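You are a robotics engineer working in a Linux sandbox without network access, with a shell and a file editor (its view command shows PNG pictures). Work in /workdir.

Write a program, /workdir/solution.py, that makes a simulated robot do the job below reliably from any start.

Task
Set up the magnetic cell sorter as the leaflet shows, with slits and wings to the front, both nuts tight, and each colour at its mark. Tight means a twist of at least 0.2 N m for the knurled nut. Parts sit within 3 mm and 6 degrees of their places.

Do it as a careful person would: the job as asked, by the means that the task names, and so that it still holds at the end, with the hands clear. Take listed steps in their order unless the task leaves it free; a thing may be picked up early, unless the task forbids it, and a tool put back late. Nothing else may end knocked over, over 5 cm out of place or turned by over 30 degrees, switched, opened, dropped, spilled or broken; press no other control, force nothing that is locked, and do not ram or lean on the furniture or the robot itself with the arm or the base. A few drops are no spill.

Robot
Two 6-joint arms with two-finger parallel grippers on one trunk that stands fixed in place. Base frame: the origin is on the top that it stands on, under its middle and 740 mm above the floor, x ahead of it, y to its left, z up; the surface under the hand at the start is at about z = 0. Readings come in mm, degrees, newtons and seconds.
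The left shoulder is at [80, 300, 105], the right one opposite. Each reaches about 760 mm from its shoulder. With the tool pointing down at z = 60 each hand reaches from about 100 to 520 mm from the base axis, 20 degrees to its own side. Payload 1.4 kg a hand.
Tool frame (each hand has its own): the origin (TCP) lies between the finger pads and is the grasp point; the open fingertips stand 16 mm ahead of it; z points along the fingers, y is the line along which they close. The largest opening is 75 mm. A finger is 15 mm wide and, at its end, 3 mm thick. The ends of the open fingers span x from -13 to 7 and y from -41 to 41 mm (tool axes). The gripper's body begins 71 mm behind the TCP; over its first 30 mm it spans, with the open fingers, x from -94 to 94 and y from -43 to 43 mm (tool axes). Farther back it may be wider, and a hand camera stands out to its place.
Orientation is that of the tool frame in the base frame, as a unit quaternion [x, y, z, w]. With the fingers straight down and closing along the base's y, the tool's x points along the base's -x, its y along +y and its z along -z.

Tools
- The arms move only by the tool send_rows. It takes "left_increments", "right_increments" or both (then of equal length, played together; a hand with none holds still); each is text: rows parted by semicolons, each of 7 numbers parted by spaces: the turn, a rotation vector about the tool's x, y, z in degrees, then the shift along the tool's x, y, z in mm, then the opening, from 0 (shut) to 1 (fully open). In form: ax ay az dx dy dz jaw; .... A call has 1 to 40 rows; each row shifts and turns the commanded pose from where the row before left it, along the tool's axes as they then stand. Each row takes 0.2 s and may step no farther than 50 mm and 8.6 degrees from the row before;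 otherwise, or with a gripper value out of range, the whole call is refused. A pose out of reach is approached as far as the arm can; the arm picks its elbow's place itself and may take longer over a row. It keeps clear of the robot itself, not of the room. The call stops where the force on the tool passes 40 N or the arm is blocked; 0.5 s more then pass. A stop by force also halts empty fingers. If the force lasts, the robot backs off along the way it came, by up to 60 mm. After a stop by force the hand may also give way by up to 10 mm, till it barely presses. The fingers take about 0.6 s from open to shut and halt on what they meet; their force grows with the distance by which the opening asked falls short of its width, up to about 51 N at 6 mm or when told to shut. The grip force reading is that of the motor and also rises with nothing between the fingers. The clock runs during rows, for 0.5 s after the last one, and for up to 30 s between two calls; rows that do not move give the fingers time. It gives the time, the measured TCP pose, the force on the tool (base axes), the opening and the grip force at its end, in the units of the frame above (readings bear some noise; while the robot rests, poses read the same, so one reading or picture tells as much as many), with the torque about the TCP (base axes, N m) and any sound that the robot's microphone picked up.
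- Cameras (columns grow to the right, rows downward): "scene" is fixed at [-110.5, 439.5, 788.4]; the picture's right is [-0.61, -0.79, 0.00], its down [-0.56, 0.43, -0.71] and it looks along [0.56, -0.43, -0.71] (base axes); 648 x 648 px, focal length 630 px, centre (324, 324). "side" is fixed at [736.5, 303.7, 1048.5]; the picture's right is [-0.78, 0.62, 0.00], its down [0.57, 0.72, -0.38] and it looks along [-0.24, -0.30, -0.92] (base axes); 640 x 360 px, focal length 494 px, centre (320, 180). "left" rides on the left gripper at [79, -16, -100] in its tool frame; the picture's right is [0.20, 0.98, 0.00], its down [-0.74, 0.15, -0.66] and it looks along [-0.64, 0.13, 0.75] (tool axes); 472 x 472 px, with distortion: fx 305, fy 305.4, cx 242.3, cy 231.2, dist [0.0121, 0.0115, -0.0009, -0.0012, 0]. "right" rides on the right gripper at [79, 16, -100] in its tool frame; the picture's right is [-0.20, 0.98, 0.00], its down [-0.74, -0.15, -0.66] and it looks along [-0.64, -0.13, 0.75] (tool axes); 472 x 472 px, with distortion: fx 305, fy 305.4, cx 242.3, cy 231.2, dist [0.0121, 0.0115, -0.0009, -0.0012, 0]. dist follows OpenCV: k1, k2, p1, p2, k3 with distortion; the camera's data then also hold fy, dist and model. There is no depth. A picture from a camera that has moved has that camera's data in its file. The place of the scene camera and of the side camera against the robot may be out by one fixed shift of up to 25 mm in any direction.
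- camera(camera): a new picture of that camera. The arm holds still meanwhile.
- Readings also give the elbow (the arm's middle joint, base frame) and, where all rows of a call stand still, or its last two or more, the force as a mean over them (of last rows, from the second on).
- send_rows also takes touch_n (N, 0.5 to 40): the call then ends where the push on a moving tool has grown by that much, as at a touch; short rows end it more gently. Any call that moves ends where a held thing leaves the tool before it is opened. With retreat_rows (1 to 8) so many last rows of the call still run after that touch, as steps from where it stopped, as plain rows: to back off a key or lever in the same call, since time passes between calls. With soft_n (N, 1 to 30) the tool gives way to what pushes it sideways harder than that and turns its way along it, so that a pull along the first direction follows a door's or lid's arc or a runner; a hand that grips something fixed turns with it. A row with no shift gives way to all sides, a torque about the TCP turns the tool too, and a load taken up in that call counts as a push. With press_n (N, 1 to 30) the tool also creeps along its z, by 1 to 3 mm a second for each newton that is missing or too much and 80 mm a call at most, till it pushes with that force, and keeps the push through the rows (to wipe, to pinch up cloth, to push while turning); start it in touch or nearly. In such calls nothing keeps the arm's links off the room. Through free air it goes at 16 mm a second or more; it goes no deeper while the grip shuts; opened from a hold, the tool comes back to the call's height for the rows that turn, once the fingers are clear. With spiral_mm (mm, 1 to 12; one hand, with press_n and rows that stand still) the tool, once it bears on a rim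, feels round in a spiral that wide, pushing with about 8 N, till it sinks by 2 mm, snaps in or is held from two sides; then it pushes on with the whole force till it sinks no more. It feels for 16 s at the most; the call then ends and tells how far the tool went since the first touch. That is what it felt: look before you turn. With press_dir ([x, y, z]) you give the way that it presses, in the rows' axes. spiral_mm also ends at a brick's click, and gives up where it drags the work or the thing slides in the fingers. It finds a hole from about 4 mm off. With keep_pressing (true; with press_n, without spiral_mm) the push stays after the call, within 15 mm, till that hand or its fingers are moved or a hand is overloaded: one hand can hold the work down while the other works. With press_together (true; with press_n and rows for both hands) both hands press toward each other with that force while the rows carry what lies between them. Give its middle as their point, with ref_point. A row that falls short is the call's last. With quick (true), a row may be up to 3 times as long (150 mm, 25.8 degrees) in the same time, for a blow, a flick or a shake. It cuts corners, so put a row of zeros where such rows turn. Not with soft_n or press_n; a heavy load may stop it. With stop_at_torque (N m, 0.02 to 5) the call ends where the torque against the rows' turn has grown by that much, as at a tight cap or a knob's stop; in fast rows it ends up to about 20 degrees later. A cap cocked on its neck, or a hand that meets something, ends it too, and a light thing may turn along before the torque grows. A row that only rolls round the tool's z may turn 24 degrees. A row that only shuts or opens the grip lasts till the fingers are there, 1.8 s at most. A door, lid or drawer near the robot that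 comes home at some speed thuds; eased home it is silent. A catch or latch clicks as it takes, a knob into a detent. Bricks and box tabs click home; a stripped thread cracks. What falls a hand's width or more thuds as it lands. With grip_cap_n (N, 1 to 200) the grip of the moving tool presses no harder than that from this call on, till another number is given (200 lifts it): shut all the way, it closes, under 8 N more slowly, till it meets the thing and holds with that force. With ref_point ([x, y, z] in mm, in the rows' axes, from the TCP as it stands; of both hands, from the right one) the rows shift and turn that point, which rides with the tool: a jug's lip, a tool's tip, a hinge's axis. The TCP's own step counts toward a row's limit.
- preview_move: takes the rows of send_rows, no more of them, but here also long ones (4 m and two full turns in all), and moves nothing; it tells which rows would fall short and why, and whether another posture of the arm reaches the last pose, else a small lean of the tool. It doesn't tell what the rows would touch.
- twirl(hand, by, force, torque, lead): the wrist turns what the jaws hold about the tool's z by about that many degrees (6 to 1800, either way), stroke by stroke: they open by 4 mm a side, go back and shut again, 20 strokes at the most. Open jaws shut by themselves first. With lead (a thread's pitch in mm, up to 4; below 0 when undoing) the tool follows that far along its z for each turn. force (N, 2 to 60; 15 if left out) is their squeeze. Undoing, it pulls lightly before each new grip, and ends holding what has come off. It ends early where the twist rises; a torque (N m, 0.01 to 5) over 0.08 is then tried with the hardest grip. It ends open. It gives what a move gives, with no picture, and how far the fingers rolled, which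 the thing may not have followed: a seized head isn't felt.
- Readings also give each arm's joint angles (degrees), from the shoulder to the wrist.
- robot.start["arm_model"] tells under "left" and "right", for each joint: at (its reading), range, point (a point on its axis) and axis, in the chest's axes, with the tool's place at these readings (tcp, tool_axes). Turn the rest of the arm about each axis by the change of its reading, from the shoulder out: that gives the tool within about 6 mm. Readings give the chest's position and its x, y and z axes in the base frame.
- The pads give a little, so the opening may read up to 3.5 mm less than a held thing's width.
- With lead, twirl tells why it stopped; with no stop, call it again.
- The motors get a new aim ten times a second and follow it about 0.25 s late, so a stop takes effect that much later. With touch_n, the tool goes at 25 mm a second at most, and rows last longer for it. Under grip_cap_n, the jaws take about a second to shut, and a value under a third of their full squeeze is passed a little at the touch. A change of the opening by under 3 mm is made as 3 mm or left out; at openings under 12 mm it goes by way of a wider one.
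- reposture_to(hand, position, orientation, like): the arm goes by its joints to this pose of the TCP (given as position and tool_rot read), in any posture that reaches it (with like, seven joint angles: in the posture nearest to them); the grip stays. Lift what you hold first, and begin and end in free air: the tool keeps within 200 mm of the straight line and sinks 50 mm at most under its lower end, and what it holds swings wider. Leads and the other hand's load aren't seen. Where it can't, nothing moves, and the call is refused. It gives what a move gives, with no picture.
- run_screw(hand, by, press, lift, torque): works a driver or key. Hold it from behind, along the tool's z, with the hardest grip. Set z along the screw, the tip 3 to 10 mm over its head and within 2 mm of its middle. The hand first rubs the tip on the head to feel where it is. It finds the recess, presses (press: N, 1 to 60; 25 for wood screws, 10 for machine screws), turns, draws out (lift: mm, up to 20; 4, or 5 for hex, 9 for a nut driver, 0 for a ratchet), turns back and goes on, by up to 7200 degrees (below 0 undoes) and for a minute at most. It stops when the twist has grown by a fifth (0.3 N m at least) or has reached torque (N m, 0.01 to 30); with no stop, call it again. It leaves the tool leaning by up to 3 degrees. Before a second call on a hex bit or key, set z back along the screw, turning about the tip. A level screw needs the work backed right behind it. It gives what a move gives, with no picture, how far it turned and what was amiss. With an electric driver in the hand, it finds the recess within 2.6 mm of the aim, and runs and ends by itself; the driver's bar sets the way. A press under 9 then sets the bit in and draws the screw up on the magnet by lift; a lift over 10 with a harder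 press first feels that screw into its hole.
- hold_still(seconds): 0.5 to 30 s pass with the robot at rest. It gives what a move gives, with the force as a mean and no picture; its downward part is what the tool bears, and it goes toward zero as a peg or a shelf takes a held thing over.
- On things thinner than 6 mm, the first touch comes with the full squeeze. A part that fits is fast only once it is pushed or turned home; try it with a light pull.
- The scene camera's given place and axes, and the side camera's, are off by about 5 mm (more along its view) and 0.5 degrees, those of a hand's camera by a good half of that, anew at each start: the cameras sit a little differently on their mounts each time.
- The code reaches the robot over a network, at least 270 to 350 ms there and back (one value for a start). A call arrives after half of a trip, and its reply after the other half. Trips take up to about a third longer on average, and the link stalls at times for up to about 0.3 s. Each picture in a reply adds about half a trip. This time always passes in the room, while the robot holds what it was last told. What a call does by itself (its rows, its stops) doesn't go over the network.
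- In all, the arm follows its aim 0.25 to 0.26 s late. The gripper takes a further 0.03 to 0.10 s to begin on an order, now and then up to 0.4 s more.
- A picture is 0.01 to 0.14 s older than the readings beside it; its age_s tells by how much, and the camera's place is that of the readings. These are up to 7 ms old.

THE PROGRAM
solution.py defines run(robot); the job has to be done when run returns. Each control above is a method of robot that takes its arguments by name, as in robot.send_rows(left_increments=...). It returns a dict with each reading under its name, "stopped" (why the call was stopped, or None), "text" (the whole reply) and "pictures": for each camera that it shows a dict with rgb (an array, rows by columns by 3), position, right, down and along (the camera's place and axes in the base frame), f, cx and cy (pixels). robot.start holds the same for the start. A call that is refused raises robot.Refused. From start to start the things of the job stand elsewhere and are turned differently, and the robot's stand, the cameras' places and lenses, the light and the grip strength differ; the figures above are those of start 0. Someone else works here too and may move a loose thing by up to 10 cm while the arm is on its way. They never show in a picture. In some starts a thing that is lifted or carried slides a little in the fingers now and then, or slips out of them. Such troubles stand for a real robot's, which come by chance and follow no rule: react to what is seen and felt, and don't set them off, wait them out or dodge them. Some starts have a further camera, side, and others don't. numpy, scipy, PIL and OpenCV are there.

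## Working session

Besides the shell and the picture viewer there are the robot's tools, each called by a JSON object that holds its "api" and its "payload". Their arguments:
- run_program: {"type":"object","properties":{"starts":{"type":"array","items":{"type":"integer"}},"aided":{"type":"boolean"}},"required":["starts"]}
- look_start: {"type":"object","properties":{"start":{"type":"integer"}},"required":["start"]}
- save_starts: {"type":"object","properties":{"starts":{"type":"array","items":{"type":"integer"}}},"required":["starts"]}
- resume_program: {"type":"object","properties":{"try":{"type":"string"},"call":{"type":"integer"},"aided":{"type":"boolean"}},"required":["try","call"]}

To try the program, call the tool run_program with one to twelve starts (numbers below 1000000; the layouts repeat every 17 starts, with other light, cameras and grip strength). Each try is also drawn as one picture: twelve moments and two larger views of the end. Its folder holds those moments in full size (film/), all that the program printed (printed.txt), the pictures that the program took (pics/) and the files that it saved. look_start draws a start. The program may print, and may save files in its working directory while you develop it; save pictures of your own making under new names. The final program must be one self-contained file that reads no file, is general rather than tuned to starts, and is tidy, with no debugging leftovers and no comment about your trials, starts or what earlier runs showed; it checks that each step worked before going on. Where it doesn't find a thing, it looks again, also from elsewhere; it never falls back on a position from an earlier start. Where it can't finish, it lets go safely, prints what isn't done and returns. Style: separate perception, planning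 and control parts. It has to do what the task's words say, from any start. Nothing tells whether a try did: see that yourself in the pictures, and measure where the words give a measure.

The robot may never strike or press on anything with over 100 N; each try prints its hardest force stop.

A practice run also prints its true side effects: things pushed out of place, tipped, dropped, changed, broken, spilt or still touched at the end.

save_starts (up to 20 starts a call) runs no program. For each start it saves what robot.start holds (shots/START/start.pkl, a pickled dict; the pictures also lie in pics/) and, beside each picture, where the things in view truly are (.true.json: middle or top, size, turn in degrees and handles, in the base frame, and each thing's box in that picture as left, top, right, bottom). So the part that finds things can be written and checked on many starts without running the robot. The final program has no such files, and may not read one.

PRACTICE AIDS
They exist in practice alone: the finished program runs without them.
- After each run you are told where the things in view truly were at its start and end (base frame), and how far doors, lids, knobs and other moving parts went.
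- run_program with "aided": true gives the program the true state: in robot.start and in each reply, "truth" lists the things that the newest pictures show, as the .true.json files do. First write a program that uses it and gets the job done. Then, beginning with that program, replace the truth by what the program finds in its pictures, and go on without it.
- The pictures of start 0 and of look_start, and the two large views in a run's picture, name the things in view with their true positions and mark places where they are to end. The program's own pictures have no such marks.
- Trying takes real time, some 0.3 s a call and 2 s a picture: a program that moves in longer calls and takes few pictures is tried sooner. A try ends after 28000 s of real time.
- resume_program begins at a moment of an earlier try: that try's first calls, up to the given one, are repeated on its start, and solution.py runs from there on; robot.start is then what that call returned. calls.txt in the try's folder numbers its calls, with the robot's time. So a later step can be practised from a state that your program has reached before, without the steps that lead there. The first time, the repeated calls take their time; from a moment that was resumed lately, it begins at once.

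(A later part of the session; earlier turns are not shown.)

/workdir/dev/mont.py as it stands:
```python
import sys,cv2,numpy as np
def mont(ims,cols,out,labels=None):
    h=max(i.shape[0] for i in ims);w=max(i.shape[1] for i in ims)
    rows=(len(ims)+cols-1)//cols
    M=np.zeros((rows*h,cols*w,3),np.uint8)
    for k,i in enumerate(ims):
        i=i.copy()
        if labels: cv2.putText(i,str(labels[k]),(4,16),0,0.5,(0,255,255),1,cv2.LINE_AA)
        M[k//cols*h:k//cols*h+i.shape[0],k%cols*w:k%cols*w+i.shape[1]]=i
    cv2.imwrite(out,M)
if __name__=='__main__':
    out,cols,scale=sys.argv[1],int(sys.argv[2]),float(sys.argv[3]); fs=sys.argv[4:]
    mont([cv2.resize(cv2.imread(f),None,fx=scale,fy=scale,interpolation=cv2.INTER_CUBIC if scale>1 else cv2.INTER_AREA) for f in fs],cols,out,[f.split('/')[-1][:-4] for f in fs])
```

{"api": "run_program", "payload": {"starts": [0,1,2,3,4,5,6,7,8,9,10,13]}}

```text
start 0: the program ran to its end; ended at 69 s after 34 calls; force stops 0; side effects: none; picture: runs/007_start0/film.png
truly, at the start (base frame, mm): sorter stand middle [425.0, 128.0, 77.0], turned -73.0 degrees; collecting rack middle [677.0, 92.0, 18.0], turned -120.0 degrees; magnet bar middle [551.0, -29.0, 15.0], turned 91.0 degrees; collecting tube middle [166.0, 109.0, 42.0], turned 172.0 degrees; separation column middle [242.0, 34.0, 52.0], turned -163.0 degrees; cell strainer middle [262.0, 232.0, 14.0], turned -66.0 degrees; collecting tube middle [253.0, 96.0, 42.0], turned 172.0 degrees; separation column middle [200.0, 21.0, 52.0], turned -163.0 degrees; cell strainer middle [442.0, -107.0, 14.0], turned -176.0 degrees; collecting tube middle [122.0, 115.0, 42.0], turned 172.0 degrees; separation column middle [158.0, 9.0, 52.0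], turned -163.0 degrees; cell strainer middle [334.0, -90.0, 14.0], turned -155.0 degrees; collecting tube middle [209.0, 102.0, 42.0], turned 172.0 degrees; separation column middle [116.0, -4.0, 52.0], turned -163.0 degrees; cell strainer middle [65.0, -173.0, 11.0], turned 142.0 degrees; knurled nut middle [701.0, -124.0, 8.0], turned -166.0 degrees
truly, at the end (base frame, mm): sorter stand middle [425.0, 128.0, 77.0], turned -73.0 degrees; collecting rack middle [677.0, 92.0, 18.0], turned -120.0 degrees; magnet bar middle [551.0, -29.0, 15.0], turned 91.0 degrees; collecting tube middle [166.0, 109.0, 42.0], turned 172.0 degrees; separation column middle [242.0, 34.0, 52.0], turned -163.0 degrees; cell strainer middle [262.0, 232.0, 14.0], turned -66.0 degrees; collecting tube middle [253.0, 96.0, 42.0], turned 172.0 degrees; separation column middle [200.0, 21.0, 52.0], turned -163.0 degrees; cell strainer middle [442.0, -107.0, 14.0], turned -176.0 degrees; collecting tube middle [122.0, 115.0, 42.0], turned 172.0 degrees; separation column middle [158.0, 9.0, 52.0], turned -163.0 degrees; cell strainer middle [334.0, -90.0, 14.0], turned -155.0 degrees; collecting tube middle [209.0, 102.0, 42.0], turned 172.0 degrees; separation column middle [116.0, -4.0, 52.0], turned -163.0 degrees; cell strainer middle [65.0, -173.0, 11.0], turned 142.0 degrees; knurled nut middle [701.0, -124.0, 8.0], turned -166.0 degrees
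done 68.9 0.55066771

start 1: the program ran to its end; ended at 70 s after 34 calls; force stops 0; side effects: none; picture: runs/007_start1/film.png
truly, at the start (base frame, mm): sorter stand middle [443.0, -132.0, 77.0], turned -109.0 degrees; collecting rack middle [567.0, 125.0, 18.0], turned 97.0 degrees; magnet bar middle [728.0, 93.0, 15.0], turned -148.0 degrees; collecting tube middle [254.0, 142.0, 42.0], turned -178.0 degrees; separation column middle [307.0, 47.0, 52.0], turned -173.0 degrees; cell strainer middle [270.0, -222.0, 14.0], turned 14.0 degrees; collecting tube middle [341.0, 145.0, 42.0], turned -178.0 degrees; separation column middle [264.0, 41.0, 52.0], turned -173.0 degrees; cell strainer middle [206.0, -153.0, 14.0], turned -179.0 degrees; collecting tube middle [210.0, 140.0, 42.0], turned -178.0 degrees; separation column middle [220.0, 36.0, 52.0], turned -173.0 degrees; cell strainer middle [401.0, 119.0, 14.0], turned 152.0 degrees; collecting tube middle [298.0, 144.0, 42.0], turned -178.0 degrees; separation column middle [176.0, 31.0, 52.0], turned -173.0 degrees; cell strainer middle [187.0, -27.0, 11.0], turned 8.0 degrees; knurled nut middle [712.0, -92.0, 8.0], turned 161.0 degrees
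truly, at the end (base frame, mm): sorter stand middle [443.0, -132.0, 77.0], turned -109.0 degrees; collecting rack middle [567.0, 125.0, 18.0], turned 97.0 degrees; magnet bar middle [728.0, 93.0, 15.0], turned -148.0 degrees; collecting tube middle [254.0, 142.0, 42.0], turned -178.0 degrees; separation column middle [307.0, 47.0, 52.0], turned -173.0 degrees; cell strainer middle [270.0, -222.0, 14.0], turned 14.0 degrees; collecting tube middle [341.0, 145.0, 42.0], turned -178.0 degrees; separation column middle [264.0, 41.0, 52.0], turned -173.0 degrees; cell strainer middle [206.0, -153.0, 14.0], turned -179.0 degrees; collecting tube middle [210.0, 140.0, 42.0], turned -178.0 degrees; separation column middle [220.0, 36.0, 52.0], turned -173.0 degrees; cell strainer middle [401.0, 119.0, 14.0], turned 152.0 degrees; collecting tube middle [298.0, 144.0, 42.0], turned -178.0 degrees; separation column middle [176.0, 31.0, 52.0], turned -173.0 degrees; cell strainer middle [187.0, -27.0, 11.0], turned 8.0 degrees; knurled nut middle [712.0, -92.0, 8.0], turned 161.0 degrees
done 70.2 0.56357186

start 2: the program ran to its end; ended at 69 s after 34 calls; force stops 0; side effects: none; picture: runs/007_start2/film.png
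truly, at the start (base frame, mm): sorter stand middle [502.0, -35.0, 77.0], turned -179.0 degrees; collecting rack middle [543.0, 123.0, 18.0], turned -146.0 degrees; magnet bar middle [761.0, 150.0, 15.0], turned -89.0 degrees; collecting tube middle [304.0, 101.0, 42.0], turned 166.0 degrees; separation column middle [312.0, -5.0, 52.0], turned 177.0 degrees; cell strainer middle [169.0, 97.0, 14.0], turned -30.0 degrees; collecting tube middle [390.0, 80.0, 42.0], turned 166.0 degrees; separation column middle [268.0, -3.0, 52.0], turned 177.0 degrees; cell strainer middle [112.0, 91.0, 14.0], turned 105.0 degrees; collecting tube middle [261.0, 111.0, 42.0], turned 166.0 degrees; separation column middle [225.0, -1.0, 52.0], turned 177.0 degrees; cell strainer middle [262.0, 207.0, 14.0], turned 102.0 degrees; collecting tube middle [347.0, 90.0, 42.0], turned 166.0 degrees; separation column middle [181.0, 2.0, 52.0], turned 177.0 degrees; cell strainer middle [548.0, -153.0, 14.0], turned 95.0 degrees; knurled nut middle [659.0, -99.0, 8.0], turned 165.0 degrees
truly, at the end (base frame, mm): sorter stand middle [502.0, -35.0, 77.0], turned -179.0 degrees; collecting rack middle [543.0, 123.0, 18.0], turned -146.0 degrees; magnet bar middle [761.0, 150.0, 15.0], turned -89.0 degrees; collecting tube middle [304.0, 101.0, 42.0], turned 166.0 degrees; separation column middle [312.0, -5.0, 52.0], turned 177.0 degrees; cell strainer middle [169.0, 97.0, 14.0], turned -30.0 degrees; collecting tube middle [390.0, 80.0, 42.0], turned 166.0 degrees; separation column middle [268.0, -3.0, 52.0], turned 177.0 degrees; cell strainer middle [112.0, 91.0, 14.0], turned 105.0 degrees; collecting tube middle [261.0, 111.0, 42.0], turned 166.0 degrees; separation column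 middle [225.0, -1.0, 52.0], turned 177.0 degrees; cell strainer middle [262.0, 207.0, 14.0], turned 102.0 degrees; collecting tube middle [347.0, 90.0, 42.0], turned 166.0 degrees; separation column middle [181.0, 2.0, 52.0], turned 177.0 degrees; cell strainer middle [548.0, -153.0, 14.0], turned 95.0 degrees; knurled nut middle [659.0, -99.0, 8.0], turned 165.0 degrees
done 69.2 0.625478059

start 3: the program ran to its end; ended at 71 s after 34 calls; force stops 0; side effects: none; picture: runs/007_start3/film.png
truly, at the start (base frame, mm): sorter stand middle [509.0, -5.0, 77.0], turned 85.0 degrees; collecting rack middle [519.0, 256.0, 18.0], turned 178.0 degrees; magnet bar middle [765.0, 37.0, 15.0], turned 175.0 degrees; collecting tube middle [313.0, 86.0, 42.0], turned -178.0 degrees; separation column middle [286.0, 10.0, 52.0], turned -170.0 degrees; cell strainer middle [76.0, -50.0, 14.0], turned 39.0 degrees; collecting tube middle [401.0, 89.0, 42.0], turned -178.0 degrees; separation column middle [243.0, 2.0, 52.0], turned -170.0 degrees; cell strainer middle [403.0, -138.0, 14.0], turned 84.0 degrees; collecting tube middle [270.0, 85.0, 42.0], turned -178.0 degrees; separation column middle [200.0, -6.0, 52.0], turned -170.0 degrees; cell strainer middle [189.0, 135.0, 14.0], turned -46.0 degrees; collecting tube middle [357.0, 88.0, 42.0], turned -178.0 degrees; separation column middle [156.0, -14.0, 52.0], turned -170.0 degrees; cell strainer middle [376.0, 162.0, 14.0], turned 117.0 degrees; knurled nut middle [637.0, -36.0, 8.0], turned -171.0 degrees
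truly, at the end (base frame, mm): sorter stand middle [509.0, -5.0, 77.0], turned 85.0 degrees; collecting rack middle [519.0, 256.0, 18.0], turned 178.0 degrees; magnet bar middle [765.0, 37.0, 15.0], turned 175.0 degrees; collecting tube middle [313.0, 86.0, 42.0], turned -178.0 degrees; separation column middle [286.0, 10.0, 52.0], turned -170.0 degrees; cell strainer middle [76.0, -50.0, 14.0], turned 39.0 degrees; collecting tube middle [401.0, 89.0, 42.0], turned -178.0 degrees; separation column middle [243.0, 2.0, 52.0], turned -170.0 degrees; cell strainer middle [403.0, -138.0, 14.0], turned 84.0 degrees; collecting tube middle [270.0, 85.0, 42.0], turned -178.0 degrees; separation column middle [200.0, -6.0, 52.0], turned -170.0 degrees; cell strainer middle [189.0, 135.0, 14.0], turned -46.0 degrees; collecting tube middle [357.0, 88.0, 42.0], turned -178.0 degrees; separation column middle [156.0, -14.0, 52.0], turned -170.0 degrees; cell strainer middle [376.0, 162.0, 14.0], turned 117.0 degrees; knurled nut middle [637.0, -36.0, 8.0], turned -171.0 degrees
done 70.3 0.52649918

start 4: the program ran to its end; ended at 71 s after 34 calls; force stops 0; side effects: none; picture: runs/007_start4/film.png
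truly, at the start (base frame, mm): sorter stand middle [494.0, -195.0, 77.0], turned 104.0 degrees; collecting rack middle [563.0, 10.0, 18.0], turned -154.0 degrees; magnet bar middle [777.0, 50.0, 15.0], turned -121.0 degrees; collecting tube middle [222.0, 90.0, 42.0], turned -177.0 degrees; separation column middle [321.0, 25.0, 52.0], turned -176.0 degrees; cell strainer middle [283.0, 275.0, 14.0], turned -173.0 degrees; collecting tube middle [310.0, 96.0, 42.0], turned -177.0 degrees; separation column middle [277.0, 22.0, 52.0], turned -176.0 degrees; cell strainer middle [214.0, -228.0, 14.0], turned -81.0 degrees; collecting tube middle [178.0, 88.0, 42.0], turned -177.0 degrees; separation column middle [233.0, 19.0, 52.0], turned -176.0 degrees; cell strainer middle [287.0, -164.0, 14.0], turned 80.0 degrees; collecting tube middle [266.0, 93.0, 42.0], turned -177.0 degrees; separation column middle [189.0, 16.0, 52.0], turned -176.0 degrees; cell strainer middle [440.0, 177.0, 14.0], turned -149.0 degrees; knurled nut middle [781.0, -91.0, 8.0], turned -66.0 degrees
truly, at the end (base frame, mm): sorter stand middle [494.0, -195.0, 77.0], turned 104.0 degrees; collecting rack middle [563.0, 10.0, 18.0], turned -154.0 degrees; magnet bar middle [777.0, 50.0, 15.0], turned -121.0 degrees; collecting tube middle [222.0, 90.0, 42.0], turned -177.0 degrees; separation column middle [321.0, 25.0, 52.0], turned -176.0 degrees; cell strainer middle [283.0, 275.0, 14.0], turned -173.0 degrees; collecting tube middle [310.0, 96.0, 42.0], turned -177.0 degrees; separation column middle [277.0, 22.0, 52.0], turned -176.0 degrees; cell strainer middle [214.0, -228.0, 14.0], turned -81.0 degrees; collecting tube middle [178.0, 88.0, 42.0], turned -177.0 degrees;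 separation column middle [233.0, 19.0, 52.0], turned -176.0 degrees; cell strainer middle [287.0, -164.0, 14.0], turned 80.0 degrees; collecting tube middle [266.0, 93.0, 42.0], turned -177.0 degrees; separation column middle [189.0, 16.0, 52.0], turned -176.0 degrees; cell strainer middle [440.0, 177.0, 14.0], turned -149.0 degrees; knurled nut middle [781.0, -91.0, 8.0], turned -66.0 degrees
done 71.2 0.56139014

start 5: the program ran to its end; ended at 71 s after 34 calls; force stops 0; side effects: none; picture: runs/007_start5/film.png
truly, at the start (base frame, mm): sorter stand middle [499.0, 155.0, 77.0], turned 115.0 degrees; collecting rack middle [447.0, -124.0, 18.0], turned -153.0 degrees; magnet bar middle [791.0, 61.0, 15.0], turned -80.0 degrees; collecting tube middle [255.0, 74.0, 42.0], turned -170.0 degrees; separation column middle [251.0, -1.0, 52.0], turned -180.0 degrees; cell strainer middle [366.0, -39.0, 14.0], turned 96.0 degrees; collecting tube middle [341.0, 90.0, 42.0], turned -170.0 degrees; separation column middle [207.0, -1.0, 52.0], turned -180.0 degrees; cell strainer middle [356.0, 146.0, 14.0], turned 127.0 degrees; collecting tube middle [211.0, 66.0, 42.0], turned -170.0 degrees; separation column middle [163.0, -1.0, 52.0], turned -180.0 degrees; cell strainer middle [489.0, -39.0, 14.0], turned 5.0 degrees; collecting tube middle [298.0, 82.0, 42.0], turned -170.0 degrees; separation column middle [119.0, -1.0, 52.0], turned -180.0 degrees; cell strainer middle [207.0, 182.0, 14.0], turned 164.0 degrees; knurled nut middle [751.0, -144.0, 8.0], turned -170.0 degrees
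truly, at the end (base frame, mm): sorter stand middle [499.0, 155.0, 77.0], turned 115.0 degrees; collecting rack middle [447.0, -124.0, 18.0], turned -153.0 degrees; magnet bar middle [791.0, 61.0, 15.0], turned -80.0 degrees; collecting tube middle [255.0, 74.0, 42.0], turned -170.0 degrees; separation column middle [251.0, -1.0, 52.0], turned -180.0 degrees; cell strainer middle [366.0, -39.0, 14.0], turned 96.0 degrees; collecting tube middle [341.0, 90.0, 42.0], turned -170.0 degrees; separation column middle [207.0, -1.0, 52.0], turned -180.0 degrees; cell strainer middle [356.0, 146.0, 14.0], turned 127.0 degrees; collecting tube middle [211.0, 66.0, 42.0], turned -170.0 degrees; separation column middle [163.0, -1.0, 52.0], turned -180.0 degrees; cell strainer middle [489.0, -39.0, 14.0], turned 5.0 degrees; collecting tube middle [298.0, 82.0, 42.0], turned -170.0 degrees; separation column middle [119.0, -1.0, 52.0], turned -180.0 degrees; cell strainer middle [207.0, 182.0, 14.0], turned 164.0 degrees; knurled nut middle [751.0, -144.0, 8.0], turned -170.0 degrees
done 70.5 0.519154499

start 6: the program ran to its end; ended at 67 s after 34 calls; force stops 0; side effects: none; picture: runs/007_start6/film.png
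truly, at the start (base frame, mm): sorter stand middle [429.0, -162.0, 77.0], turned -101.0 degrees; collecting rack middle [589.0, 159.0, 18.0], turned -73.0 degrees; magnet bar middle [642.0, -14.0, 15.0], turned -179.0 degrees; collecting tube middle [182.0, 98.0, 42.0], turned 176.0 degrees; separation column middle [277.0, 22.0, 52.0], turned 176.0 degrees; cell strainer middle [445.0, 144.0, 14.0], turned 178.0 degrees; collecting tube middle [270.0, 92.0, 42.0], turned 176.0 degrees; separation column middle [234.0, 25.0, 52.0], turned 176.0 degrees; cell strainer middle [315.0, 270.0, 14.0], turned -172.0 degrees; collecting tube middle [138.0, 101.0, 42.0], turned 176.0 degrees; separation column middle [190.0, 28.0, 52.0], turned 176.0 degrees; cell strainer middle [398.0, 164.0, 14.0], turned 99.0 degrees; collecting tube middle [226.0, 95.0, 42.0], turned 176.0 degrees; separation column middle [146.0, 32.0, 52.0], turned 176.0 degrees; cell strainer middle [401.0, 114.0, 14.0], turned 60.0 degrees; knurled nut middle [762.0, -93.0, 8.0], turned 172.0 degrees
truly, at the end (base frame, mm): sorter stand middle [429.0, -162.0, 77.0], turned -101.0 degrees; collecting rack middle [589.0, 159.0, 18.0], turned -73.0 degrees; magnet bar middle [642.0, -14.0, 15.0], turned -179.0 degrees; collecting tube middle [182.0, 98.0, 42.0], turned 176.0 degrees; separation column middle [277.0, 22.0, 52.0], turned 176.0 degrees; cell strainer middle [445.0, 144.0, 14.0], turned 178.0 degrees; collecting tube middle [270.0, 92.0, 42.0], turned 176.0 degrees; separation column middle [234.0, 25.0, 52.0], turned 176.0 degrees; cell strainer middle [315.0, 270.0, 14.0], turned -172.0 degrees; collecting tube middle [138.0, 101.0, 42.0], turned 176.0 degrees; separation column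 middle [190.0, 28.0, 52.0], turned 176.0 degrees; cell strainer middle [398.0, 164.0, 14.0], turned 99.0 degrees; collecting tube middle [226.0, 95.0, 42.0], turned 176.0 degrees; separation column middle [146.0, 32.0, 52.0], turned 176.0 degrees; cell strainer middle [401.0, 114.0, 14.0], turned 60.0 degrees; knurled nut middle [762.0, -93.0, 8.0], turned 172.0 degrees
done 67.0 0.56048585

start 7: the program ran to its end; ended at 70 s after 34 calls; force stops 0; side effects: none; picture: runs/007_start7/film.png
truly, at the start (base frame, mm): sorter stand middle [520.0, -20.0, 77.0], turned -174.0 degrees; collecting rack middle [730.0, 97.0, 18.0], turned -113.0 degrees; magnet bar middle [531.0, 189.0, 15.0], turned -79.0 degrees; collecting tube middle [259.0, 100.0, 42.0], turned 165.0 degrees; separation column middle [351.0, 18.0, 52.0], turned -179.0 degrees; cell strainer middle [119.0, 18.0, 14.0], turned 178.0 degrees; collecting tube middle [344.0, 76.0, 42.0], turned 165.0 degrees; separation column middle [307.0, 18.0, 52.0], turned -179.0 degrees; cell strainer middle [330.0, -176.0, 14.0], turned 46.0 degrees; collecting tube middle [217.0, 111.0, 42.0], turned 165.0 degrees; separation column middle [263.0, 18.0, 52.0], turned -179.0 degrees; cell strainer middle [399.0, -193.0, 14.0], turned -167.0 degrees; collecting tube middle [302.0, 88.0, 42.0], turned 165.0 degrees; separation column middle [219.0, 17.0, 52.0], turned -179.0 degrees; cell strainer middle [350.0, -118.0, 14.0], turned -12.0 degrees; knurled nut middle [779.0, -65.0, 8.0], turned 92.0 degrees
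truly, at the end (base frame, mm): sorter stand middle [520.0, -20.0, 77.0], turned -174.0 degrees; collecting rack middle [730.0, 97.0, 18.0], turned -113.0 degrees; magnet bar middle [531.0, 189.0, 15.0], turned -79.0 degrees; collecting tube middle [259.0, 100.0, 42.0], turned 165.0 degrees; separation column middle [351.0, 18.0, 52.0], turned -179.0 degrees; cell strainer middle [119.0, 18.0, 14.0], turned 178.0 degrees; collecting tube middle [344.0, 76.0, 42.0], turned 165.0 degrees; separation column middle [307.0, 18.0, 52.0], turned -179.0 degrees; cell strainer middle [330.0, -176.0, 14.0], turned 46.0 degrees; collecting tube middle [217.0, 111.0, 42.0], turned 165.0 degrees; separation column middle [263.0, 18.0, 52.0], turned -179.0 degrees; cell strainer middle [399.0, -193.0, 14.0], turned -167.0 degrees; collecting tube middle [302.0, 88.0, 42.0], turned 165.0 degrees; separation column middle [219.0, 17.0, 52.0], turned -179.0 degrees; cell strainer middle [350.0, -118.0, 14.0], turned -12.0 degrees; knurled nut middle [779.0, -65.0, 8.0], turned 92.0 degrees
right t 6.8 at [ 186.1 -271.8  271.9] err [8.3  3.59 2.89] [-0.58  0.3   0.79] F [-0.3, -0.7, -0.4] [0.01, 0.02, -0.04] w 75.0 0.0 stopped in row 12 (right hand): the arm was blocked (forearm on something outside); the commanded pose is now the measured one
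done 70.0 0.61115224

start 8: the program ran to its end; ended at 70 s after 34 calls; force stops 0; side effects: none; picture: runs/007_start8/film.png
truly, at the start (base frame, mm): sorter stand middle [469.0, -7.0, 77.0], turned 22.0 degrees; collecting rack middle [694.0, 74.0, 18.0], turned -44.0 degrees; magnet bar middle [514.0, 261.0, 15.0], turned -29.0 degrees; collecting tube middle [203.0, 100.0, 42.0], turned -180.0 degrees; separation column middle [279.0, -1.0, 52.0], turned -176.0 degrees; cell strainer middle [471.0, -165.0, 14.0], turned 66.0 degrees; collecting tube middle [291.0, 100.0, 42.0], turned -180.0 degrees; separation column middle [235.0, -4.0, 52.0], turned -176.0 degrees; cell strainer middle [89.0, -161.0, 14.0], turned -45.0 degrees; collecting tube middle [159.0, 100.0, 42.0], turned -180.0 degrees; separation column middle [192.0, -7.0, 52.0], turned -176.0 degrees; cell strainer middle [267.0, 269.0, 14.0], turned -94.0 degrees; collecting tube middle [247.0, 100.0, 42.0], turned -180.0 degrees; separation column middle [148.0, -10.0, 52.0], turned -176.0 degrees; cell strainer middle [186.0, 49.0, 14.0], turned 104.0 degrees; knurled nut middle [763.0, -39.0, 8.0], turned -179.0 degrees
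truly, at the end (base frame, mm): sorter stand middle [469.0, -7.0, 77.0], turned 22.0 degrees; collecting rack middle [694.0, 74.0, 18.0], turned -44.0 degrees; magnet bar middle [514.0, 261.0, 15.0], turned -29.0 degrees; collecting tube middle [203.0, 100.0, 42.0], turned -180.0 degrees; separation column middle [279.0, -1.0, 52.0], turned -176.0 degrees; cell strainer middle [471.0, -165.0, 14.0], turned 66.0 degrees; collecting tube middle [291.0, 100.0, 42.0], turned -180.0 degrees; separation column middle [235.0, -4.0, 52.0], turned -176.0 degrees; cell strainer middle [89.0, -161.0, 14.0], turned -45.0 degrees; collecting tube middle [159.0, 100.0, 42.0], turned -180.0 degrees; separation column middle [192.0, -7.0, 52.0], turned -176.0 degrees; cell strainer middle [267.0, 269.0, 14.0], turned -94.0 degrees; collecting tube middle [247.0, 100.0, 42.0], turned -180.0 degrees; separation column middle [148.0, -10.0, 52.0], turned -176.0 degrees; cell strainer middle [186.0, 49.0, 14.0], turned 104.0 degrees; knurled nut middle [763.0, -39.0, 8.0], turned -179.0 degrees
done 69.6 0.56431221

start 9: the program ran to its end; ended at 70 s after 34 calls; force stops 0; side effects: none; picture: runs/007_start9/film.png
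truly, at the start (base frame, mm): sorter stand middle [357.0, 96.0, 77.0], turned 90.0 degrees; collecting rack middle [519.0, 222.0, 18.0], turned -30.0 degrees; magnet bar middle [679.0, 47.0, 15.0], turned 176.0 degrees; collecting tube middle [136.0, 148.0, 42.0], turned -160.0 degrees; separation column middle [228.0, 2.0, 52.0], turned 177.0 degrees; cell strainer middle [85.0, -142.0, 14.0], turned 119.0 degrees; collecting tube middle [218.0, 178.0, 42.0], turned -160.0 degrees; separation column middle [184.0, 4.0, 52.0], turned 177.0 degrees; cell strainer middle [323.0, -223.0, 14.0], turned 81.0 degrees; collecting tube middle [94.0, 133.0, 42.0], turned -160.0 degrees; separation column middle [140.0, 7.0, 52.0], turned 177.0 degrees; cell strainer middle [533.0, 112.0, 14.0], turned 1.0 degrees; collecting tube middle [177.0, 163.0, 42.0], turned -160.0 degrees; separation column middle [96.0, 9.0, 52.0], turned 177.0 degrees; cell strainer middle [388.0, -115.0, 14.0], turned 19.0 degrees; knurled nut middle [671.0, -41.0, 8.0], turned 4.0 degrees
truly, at the end (base frame, mm): sorter stand middle [357.0, 96.0, 77.0], turned 90.0 degrees; collecting rack middle [519.0, 222.0, 18.0], turned -30.0 degrees; magnet bar middle [679.0, 47.0, 15.0], turned 176.0 degrees; collecting tube middle [136.0, 148.0, 42.0], turned -160.0 degrees; separation column middle [228.0, 2.0, 52.0], turned 177.0 degrees; cell strainer middle [85.0, -142.0, 14.0], turned 119.0 degrees; collecting tube middle [218.0, 178.0, 42.0], turned -160.0 degrees; separation column middle [184.0, 4.0, 52.0], turned 177.0 degrees; cell strainer middle [323.0, -223.0, 14.0], turned 81.0 degrees; collecting tube middle [94.0, 133.0, 42.0], turned -160.0 degrees; separation column middle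 [140.0, 7.0, 52.0], turned 177.0 degrees; cell strainer middle [533.0, 112.0, 14.0], turned 1.0 degrees; collecting tube middle [177.0, 163.0, 42.0], turned -160.0 degrees; separation column middle [96.0, 9.0, 52.0], turned 177.0 degrees; cell strainer middle [388.0, -115.0, 14.0], turned 19.0 degrees; knurled nut middle [671.0, -41.0, 8.0], turned 4.0 degrees
done 70.0 0.59871204

start 10: the program ran to its end; ended at 71 s after 34 calls; force stops 0; side effects: none; picture: runs/007_start10/film.png
truly, at the start (base frame, mm): sorter stand middle [717.0, 105.0, 77.0], turned 111.0 degrees; collecting rack middle [470.0, -14.0, 18.0], turned 2.0 degrees; magnet bar middle [640.0, -144.0, 15.0], turned -179.0 degrees; collecting tube middle [212.0, 130.0, 42.0], turned 160.0 degrees; separation column middle [261.0, 23.0, 52.0], turned 180.0 degrees; cell strainer middle [500.0, 168.0, 14.0], turned -172.0 degrees; collecting tube middle [295.0, 100.0, 42.0], turned 160.0 degrees; separation column middle [217.0, 24.0, 52.0], turned 180.0 degrees; cell strainer middle [169.0, 253.0, 14.0], turned 35.0 degrees; collecting tube middle [171.0, 145.0, 42.0], turned 160.0 degrees; separation column middle [173.0, 24.0, 52.0], turned 180.0 degrees; cell strainer middle [384.0, 211.0, 14.0], turned 146.0 degrees; collecting tube middle [253.0, 115.0, 42.0], turned 160.0 degrees; separation column middle [129.0, 24.0, 52.0], turned 180.0 degrees; cell strainer middle [100.0, -144.0, 14.0], turned -54.0 degrees; knurled nut middle [733.0, -79.0, 8.0], turned -150.0 degrees
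truly, at the end (base frame, mm): sorter stand middle [717.0, 105.0, 77.0], turned 111.0 degrees; collecting rack middle [470.0, -14.0, 18.0], turned 2.0 degrees; magnet bar middle [640.0, -144.0, 15.0], turned -179.0 degrees; collecting tube middle [212.0, 130.0, 42.0], turned 160.0 degrees; separation column middle [261.0, 23.0, 52.0], turned 180.0 degrees; cell strainer middle [500.0, 168.0, 14.0], turned -172.0 degrees; collecting tube middle [295.0, 100.0, 42.0], turned 160.0 degrees; separation column middle [217.0, 24.0, 52.0], turned 180.0 degrees; cell strainer middle [169.0, 253.0, 14.0], turned 35.0 degrees; collecting tube middle [171.0, 145.0, 42.0], turned 160.0 degrees; separation column middle [173.0, 24.0, 52.0], turned 180.0 degrees; cell strainer middle [384.0, 211.0, 14.0], turned 146.0 degrees; collecting tube middle [253.0, 115.0, 42.0], turned 160.0 degrees; separation column middle [129.0, 24.0, 52.0], turned 180.0 degrees; cell strainer middle [100.0, -144.0, 14.0], turned -54.0 degrees; knurled nut middle [733.0, -79.0, 8.0], turned -150.0 degrees
done 70.6 0.51587742

start 13: the program ran to its end; ended at 85 s after 39 calls; force stops 0; side effects: none; picture: runs/007_start13/film.png
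truly, at the start (base frame, mm): sorter stand middle [359.0, -177.0, 77.0], turned -7.0 degrees; collecting rack middle [102.0, -144.0, 18.0], turned -22.0 degrees; magnet bar middle [163.0, 85.0, 15.0], turned -150.0 degrees; collecting tube middle [201.0, -493.0, 42.0], turned -68.0 degrees; separation column middle [296.0, -354.0, 52.0], turned -96.0 degrees; cell strainer middle [415.0, -322.0, 14.0], turned -68.0 degrees; collecting tube middle [168.0, -411.0, 42.0], turned -68.0 degrees; separation column middle [291.0, -397.0, 52.0], turned -96.0 degrees; cell strainer middle [80.0, -584.0, 14.0], turned 86.0 degrees; collecting tube middle [217.0, -534.0, 42.0], turned -68.0 degrees; separation column middle [287.0, -441.0, 52.0], turned -96.0 degrees; cell strainer middle [519.0, -317.0, 14.0], turned 61.0 degrees; collecting tube middle [184.0, -452.0, 42.0], turned -68.0 degrees; separation column middle [282.0, -485.0, 52.0], turned -96.0 degrees; cell strainer middle [457.0, -472.0, 14.0], turned 73.0 degrees; knurled nut middle [360.0, 65.0, 8.0], turned -89.0 degrees
truly, at the end (base frame, mm): sorter stand middle [359.0, -177.0, 77.0], turned -7.0 degrees; collecting rack middle [102.0, -144.0, 18.0], turned -22.0 degrees; magnet bar middle [163.0, 85.0, 15.0], turned -150.0 degrees; collecting tube middle [201.0, -493.0, 42.0], turned -68.0 degrees; separation column middle [296.0, -354.0, 52.0], turned -96.0 degrees; cell strainer middle [415.0, -322.0, 14.0], turned -68.0 degrees; collecting tube middle [168.0, -411.0, 42.0], turned -68.0 degrees; separation column middle [291.0, -397.0, 52.0], turned -96.0 degrees; cell strainer middle [80.0, -584.0, 14.0], turned 86.0 degrees; collecting tube middle [217.0, -534.0, 42.0], turned -68.0 degrees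; separation column middle [287.0, -441.0, 52.0], turned -96.0 degrees; cell strainer middle [519.0, -317.0, 14.0], turned 61.0 degrees; collecting tube middle [184.0, -452.0, 42.0], turned -68.0 degrees; separation column middle [282.0, -485.0, 52.0], turned -96.0 degrees; cell strainer middle [457.0, -472.0, 14.0], turned 73.0 degrees; knurled nut middle [360.0, 65.0, 8.0], turned -89.0 degrees
done 84.4 0.5689413
```

```bash
cd /workdir; head -30 /tmp/mem.txt | cut -c1-90; python3 dev/mont.py v/a.png 4 0.72 runs/007_start7/pics/*.png; ls runs/007_start7/pics | head -50 | grep png
```

```text
Mem:            3984         286        3600          13         315        3698
 21:22:51 up 38 min,  0 users,  load average: 0.01, 0.03, 0.05
Mem:            3984         288        3604          13         309        3696
 21:23:01 up 38 min,  0 users,  load average: 0.01, 0.03, 0.05
Mem:            3984         289        3611          13         302        3695
 21:23:11 up 38 min,  0 users,  load average: 0.01, 0.03, 0.05
Mem:            3984         283        3630          13         289        3700
 21:23:21 up 38 min,  0 users,  load average: 0.01, 0.02, 0.05
Mem:            3984         235        3830          13          86        3749
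 21:23:31 up 39 min,  0 users,  load average: 0.00, 0.02, 0.05
Mem:            3984         229        3844          13          70        3755
 21:23:41 up 39 min,  0 users,  load average: 0.00, 0.02, 0.05
Mem:            3984         483        3449          13         270        3501
 21:23:51 up 39 min,  0 users,  load average: 0.00, 0.02, 0.05
Mem:            3984         501        3427          13         274        3483
 21:24:01 up 39 min,  0 users,  load average: 0.00, 0.02, 0.04
Mem:            3984         719        3199          13         284        3264
 21:24:11 up 39 min,  0 users,  load average: 0.32, 0.09, 0.07
Mem:            3984         740        3172          13         290        3244
 21:24:21 up 39 min,  0 users,  load average: 0.27, 0.08, 0.07
Mem:            3984         849        3057          13         296        3134
 21:24:31 up 40 min,  0 users,  load average: 0.39, 0.11, 0.08
Mem:            3984         981        2917          13         303        3002
 21:24:41 up 40 min,  0 users,  load average: 0.63, 0.18, 0.10
Mem:            3984         998        2906          13         298        2985
 21:24:51 up 40 min,  0 users,  load average: 0.68, 0.20, 0.11
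Mem:            3984        1008        2903          13         291        2975
 21:25:01 up 40 min,  0 users,  load average: 0.65, 0.21, 0.11
Mem:            3984        1021        2883          13         298        2963
 21:25:11 up 40 min,  0 users,  load average: 0.55, 0.21, 0.11
000_left.png
000_right.png
000_scene.png
000_side.png
004_scene.png
005_side.png
007_left.png
010_left.png
012_left.png
015_left.png
017_left.png
020_left.png
022_left.png
026_right.png
029_right.png
031_right.png
034_right.png
036_right.png
039_right.png
041_right.png
```

View /workdir/runs/007_start7/film.png

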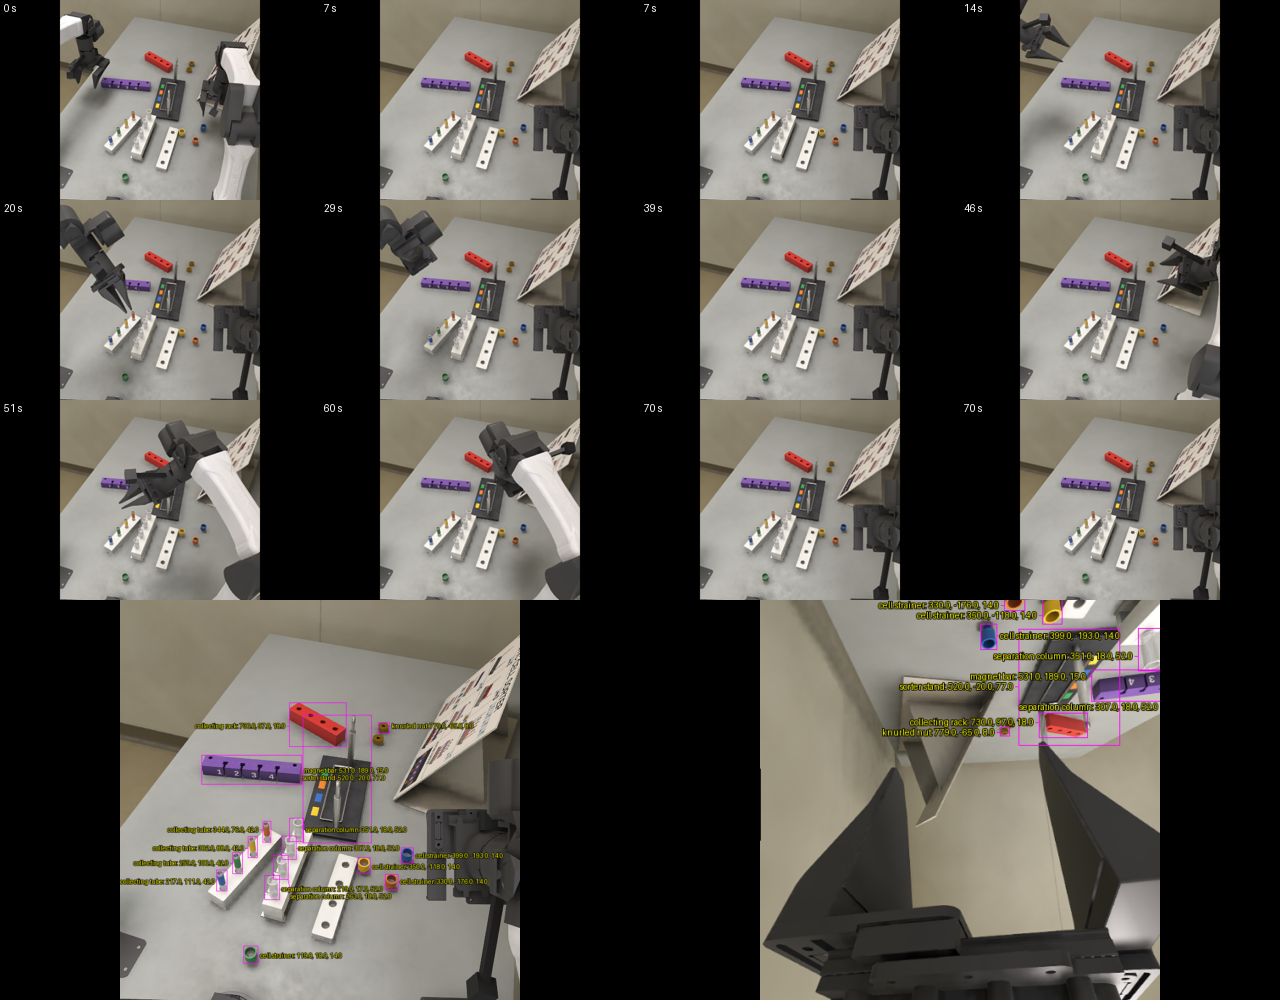

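```bash
cd /workdir; python3 dev/mont.py v/a.png 4 0.72 runs/007_start7/pics/00[4-9]*.png runs/007_start7/pics/0[1-4]*.png; python3 - <<'E'
import cv2,glob,sys
sys.path.insert(0,'/workdir/dev')
from mont import mont
fs=sorted(glob.glob('/workdir/runs/007_start7/pics/*.png'))[6:]
mont([cv2.resize(cv2.imread(f),(340,340),interpolation=cv2.INTER_AREA) for f in fs[:12]],4,'/workdir/v/a.png',[f.split('/')[-1] for f in fs])
E
```

```text
(no output)
```

View /workdir/v/a.png

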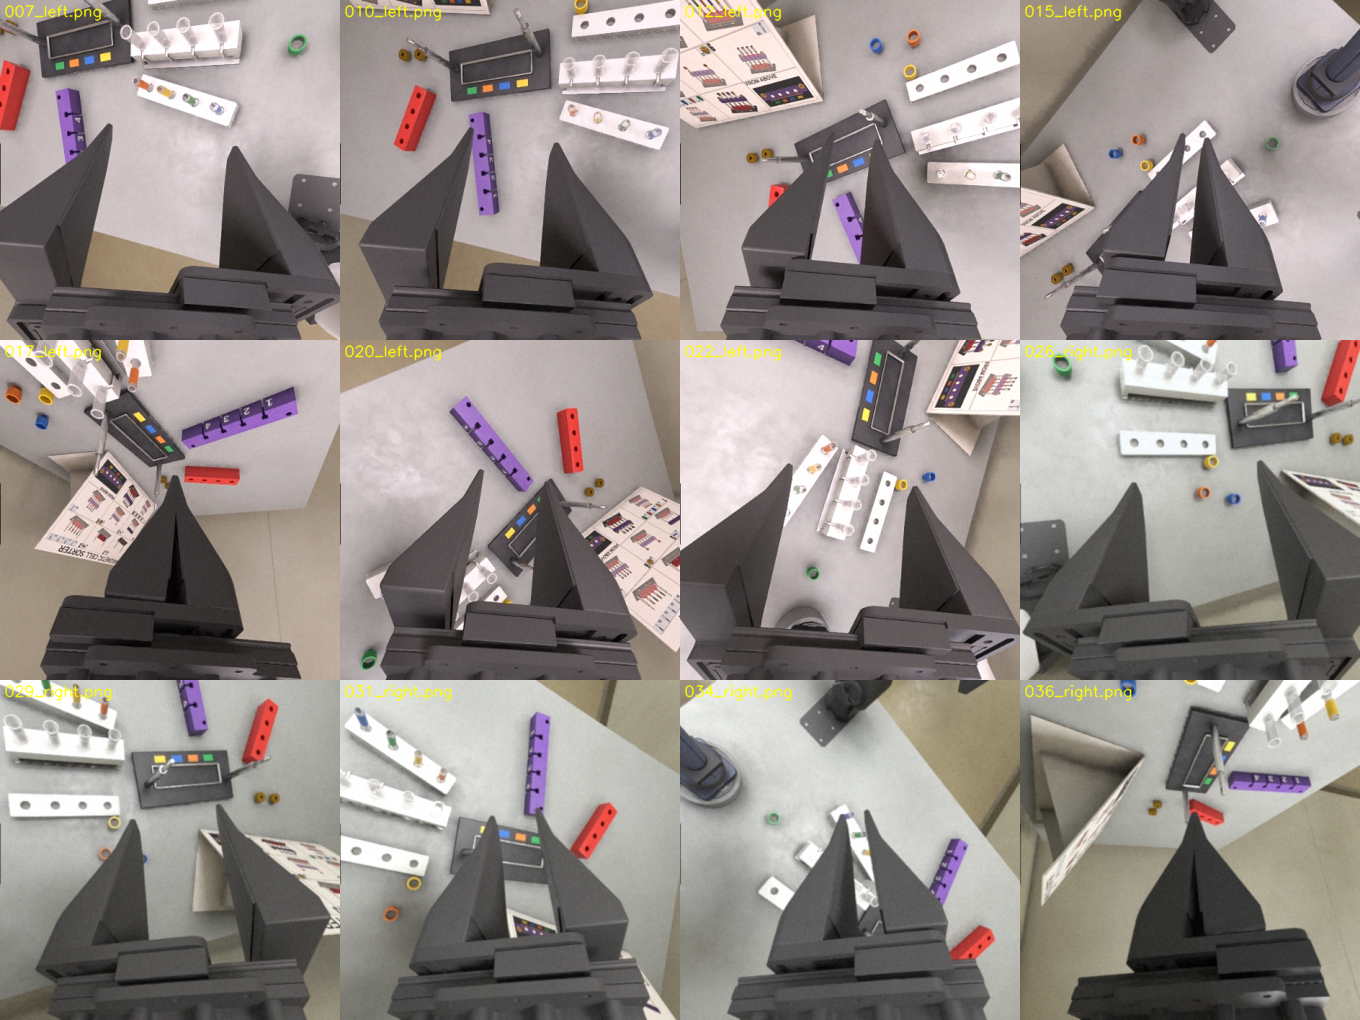

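```bash
cd /workdir; sed -n 1,40p dev/cal2.py; cat dev/err2.py; cat dev/err1.py | head -22
```

```text
exec(open('/workdir/dev/cal_common.py').read())
import scipy.sparse as sp
D=dict(bz=12.01,pitch=40,mw=12.3,my0=-48.2,my1=-33.5,px=98,py=10.4,pr=6.9,sh=109,pr2=3.9,fx=83.8,fy0=-26.1,fy1=21.2,fz=18,fw=4,hx=117.6,hy=57,
  rx=78.6,ry=19.1,rz=36,rp=40,rr=6.4,bx=111.6,by=17.8,bh=30.01,bpx=98,bpy=10,bpr=4.3,
  tr=6.,t0=46.1,t1=73,sr=10.8,s0=11.1,s1=28,nr=11.8,nh=16.1,nhr=4,r0=0.01,b0=0.01)
FIX=['pitch','sh','rz','bh','rp','px','bpx','t1']
def shapes(D):
    g=type('D',(),D);S={}
    s=S['sorter stand']=Shape()
    s.box((-g.hx,-g.hy,0),(g.hx,g.hy,g.bz),'dark',foot=0)
    for i,c in enumerate(['green','orange','blue','yellow']):
        x=(i-1.5)*g.pitch; s.patch((x-g.mw,g.my0),(x+g.mw,g.my1),g.bz+.2,c)
    for sg in(-1,1):
        s.drum(sg*g.px,g.py,g.bz,g.sh,g.pr,'any',0.5,top=0,foot=0); s.drum(sg*g.px,g.py,g.sh,149,g.pr2,'any',.5,top=0,foot=0)
    s.patch((-g.fx,g.fy0),(g.fx,g.fy1),g.fz,'light',.5)
    s.patch((-g.fx+g.fw,g.fy0+g.fw),(g.fx-g.fw,g.fy1-g.fw),g.fz,'dark',.5)
    s.box((-g.fx,g.fy0+.5,g.bz),(g.fx,g.fy0+2.5,g.fz-.5))
    s=S['collecting rack']=Shape(); s.box((-g.rx,-g.ry,g.r0),(g.rx,g.ry,g.rz),'red',trim=3)
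    for i in range(4): s.ring((i-1.5)*g.rp,0,g.rz,g.rr,'dark')
    s=S['magnet bar']=Shape(); s.box((-g.bx,-g.by,g.b0),(g.bx,g.by,g.bh),'purple')
    for i in(-1,1): s.ring(i*g.bpx,g.bpy,g.bh,g.bpr,'dark')
    for c in ['green','orange','blue','yellow']:
        s=S['collecting tube',c]=Shape(); s.drum(0,0,g.t0,g.t1,g.tr,c,top=0)
        s=S['cell strainer',c]=Shape(); s.drum(0,0,g.s0,g.s1,g.sr,c,foot=0.3)
    s=S['knurled nut']=Shape(); s.drum(0,0,0,g.nh,g.nr,'brass'); s.ring(0,0,g.nh,g.nhr,'dark')
    return S
def objects(truth,extra=[]):
    O=[];cnt={}
    for t in truth:
        n=t['name'];i=cnt[n]=cnt.get(n,-1)+1
        if n=='separation column' or t['tilt']: continue
        if n in('collecting tube','cell strainer'): n=(n,['green','orange','blue','yellow'][i])
        O.append([n,flat_pose(*t['centre'][:2],t['yaw'])])
    return O+extra
if __name__=='__main__':
    runs=[]
    for run,extra in [('004_start3',[]),('004_start8',[])]:
        L=pickle.load(open(f'/workdir/runs/{run}/log.pkl','rb'));cams=pickle.load(open(f'/workdir/runs/{run}/cams.pkl','rb'))
        V=[[load_pic(L['log'][i]),shifted(C,(0,0,0)),i] for i,C in pickle.load(open(f'/workdir/runs/{run}/ba.pkl','rb'))[2].items()]
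        for v in V: v[0].rgb=v[0].rgb.astype(np.uint8)
exec(open('/workdir/dev/cal_common.py').read())
from scipy.optimize import least_squares
A=pickle.load(open('/workdir/dev/errdata.pkl','rb'))
def grav(k,q):
    # gravity torque (N m) along each joint's positive sense
    def U(q):
        s,e,p,y,T=k.chain(q)
        return 9.81e-3*(1.47*(0.5*s+0.5*e)[2]+0.98*(0.5*e+0.5*p)[2]+0.47*(0.25*p+0.75*y)[2]+0.40*apply(T,(-44,0,-130))[2]+0.6*apply(T,(-38,0,-90))[2])
    return np.array([-(U(q+np.eye(6)[j]*.01)-U(q))/np.radians(.01) for j in range(6)])
def fit(d,h,feats,show=True):
    k=Kinematics(h)
    for e in d:
        e.setdefault('qi',k.inverse(e['T'])[0]); e.setdefault('g',grav(k,e['qi'])); e['M']=inv(e['T'])@e['S']
    F=[np.array([f(e) for e in d]) for f in feats.values()];Q=np.array([e['qi'] for e in d]);C=np.array([e['C'] for e in d]);M=d[0]['M']
    def res(x,raw=False):
        q=Q+sum(x[12+6*i:18+6*i]*f for i,f in enumerate(F))
        P=twist(x[6:12])@flat_pose(0,0,0)@k.forward(q)@M@twist(x[:6])
        E=inv(P)@C; tcp=(C@inv(M)-P@inv(M))[:,:3,3]
        r=np.c_[tcp,np.degrees(Rot.from_matrix(C[:,:3,:3]@P[:,:3,:3].transpose(0,2,1)).as_rotvec())]
        if raw: return r
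        return np.r_[(r/[.4,.4,.4,.12,.12,.12]).ravel(),x[:6]/[3,3,3,.4,.4,.4],x[6:12]/[4,4,1,.1,.1,.5],x[12:]/3]
    s=least_squares(res,np.zeros(12+6*len(F)),loss='soft_l1');r=res(s.x,True)
    print(h,'+'.join(feats),'rms',r.std(0))
    if show:
        print('    mount',s.x[:6],'base',s.x[6:12])
        for i,n in enumerate(feats): print('    ',n,s.x[12+6*i:18+6*i])
    return r,s.x
one=lambda e:np.ones(6)
if __name__=='__main__':
  for (r,h),d in A.items():
    print(r)
    fit(d,h,dict(c=one))
    fit(d,h,dict(c=one,g=lambda e:e['g']),False)
    fit(d,h,dict(c=one,dir=lambda e:np.sign(e['q']-e['qp'])),False)
    fit(d,h,dict(c=one,q=lambda e:(e['q']-[30,0,85,60,90,0])/57),False)
    fit(d,h,dict(c=one,g=lambda e:e['g'],dir=lambda e:np.sign(e['q']-e['qp']),q=lambda e:(e['q']-[30,0,85,60,90,0])/57))
exec(open('/workdir/dev/cal_common.py').read())
from scipy.optimize import least_squares
def data(run,h):
    L=pickle.load(open(f'/workdir/runs/{run}/log.pkl','rb'));_,_,V=pickle.load(open(f'/workdir/runs/{run}/ba.pkl','rb'))
    out=[];k=Kinematics(h)
    for i,C in V.items():
        e=L['log'][i]
        if e['cam']!=h: continue
        S=Picture(h,e['pic']).stated
        mv=[m for m in L['moves'][:e['nmove']] if m[0]==h]
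        out.append(dict(q=joints(e['state'],h),T=reading(e['state'],h),S=S,C=C,qc=k.inverse(e['cmd'][h])[0],qp=joints(mv[-2][2],h)))
    return out
if __name__=='__main__':
    A={(r,h):data(r,h) for r in ['004_start3','004_start8'] for h in HANDS}
    pickle.dump(A,open('/workdir/dev/errdata.pkl','wb'))
    for (r,h),d in A.items():
        k=Kinematics(h)
        E=np.array([k.inverse(e['C']@inv(e['S'])@e['T'])[0]-k.inverse(e['T'])[0] for e in d])
        P=np.array([(e['C']@inv(e['S'])@e['T']-e['T'])[:3,3] for e in d])
        print(r,h,len(d),'dq mean',E.mean(0),'sd',E.std(0),'tcp',P.mean(0),P.std(0))
        if r=='004_start3':
            for e,x in list(zip(d,E))[:18]: print('   ',e['q'].round(0),x,np.sign(e['q']-e['qp']).astype(int))
```

```bash
cd /workdir; ls runs/005_start8/pics/*.png runs/003_start3/pics/*.png | tr '\n' ' '; python3 - <<'E'
import cv2,pickle,sys
sys.path.insert(0,'/workdir/dev')
from mont import mont
L=pickle.load(open('/workdir/runs/005_start8/log.pkl','rb'))['log']
print(len(L))
mont([cv2.resize(L[i]['pic']['rgb'][::-1,::-1,::-1],None,fx=1.4,fy=1.4,interpolation=cv2.INTER_CUBIC) for i in (0,14,15,12)],2,'/workdir/v/a.png')
E
```

```text
runs/003_start3/pics/000_left.png runs/003_start3/pics/000_right.png runs/003_start3/pics/000_scene.png runs/003_start3/pics/000_side.png runs/003_start3/pics/002_left.png runs/003_start3/pics/004_left.png runs/003_start3/pics/007_left.png runs/003_start3/pics/009_left.png runs/003_start3/pics/011_left.png runs/003_start3/pics/014_left.png runs/003_start3/pics/016_left.png runs/003_start3/pics/018_left.png runs/003_start3/pics/021_left.png runs/003_start3/pics/023_left.png runs/003_start3/pics/026_left.png runs/003_start3/pics/028_left.png runs/003_start3/pics/029_scene.png runs/003_start3/pics/030_side.png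 runs/005_start8/pics/000_left.png runs/005_start8/pics/000_right.png runs/005_start8/pics/000_scene.png runs/005_start8/pics/000_side.png runs/005_start8/pics/007_left.png runs/005_start8/pics/010_left.png runs/005_start8/pics/012_left.png runs/005_start8/pics/015_left.png runs/005_start8/pics/017_left.png runs/005_start8/pics/020_left.png runs/005_start8/pics/022_left.png runs/005_start8/pics/024_left.png runs/005_start8/pics/026_left.png runs/005_start8/pics/029_left.png runs/005_start8/pics/031_left.png runs/005_start8/pics/035_left.png runs/005_start8/pics/037_left.png runs/005_start8/pics/039_left.png runs/005_start8/pics/043_right.png runs/005_start8/pics/046_right.png runs/005_start8/pics/048_right.png runs/005_start8/pics/052_right.png runs/005_start8/pics/053_left.png runs/005_start8/pics/055_right.png runs/005_start8/pics/056_left.png 21
```

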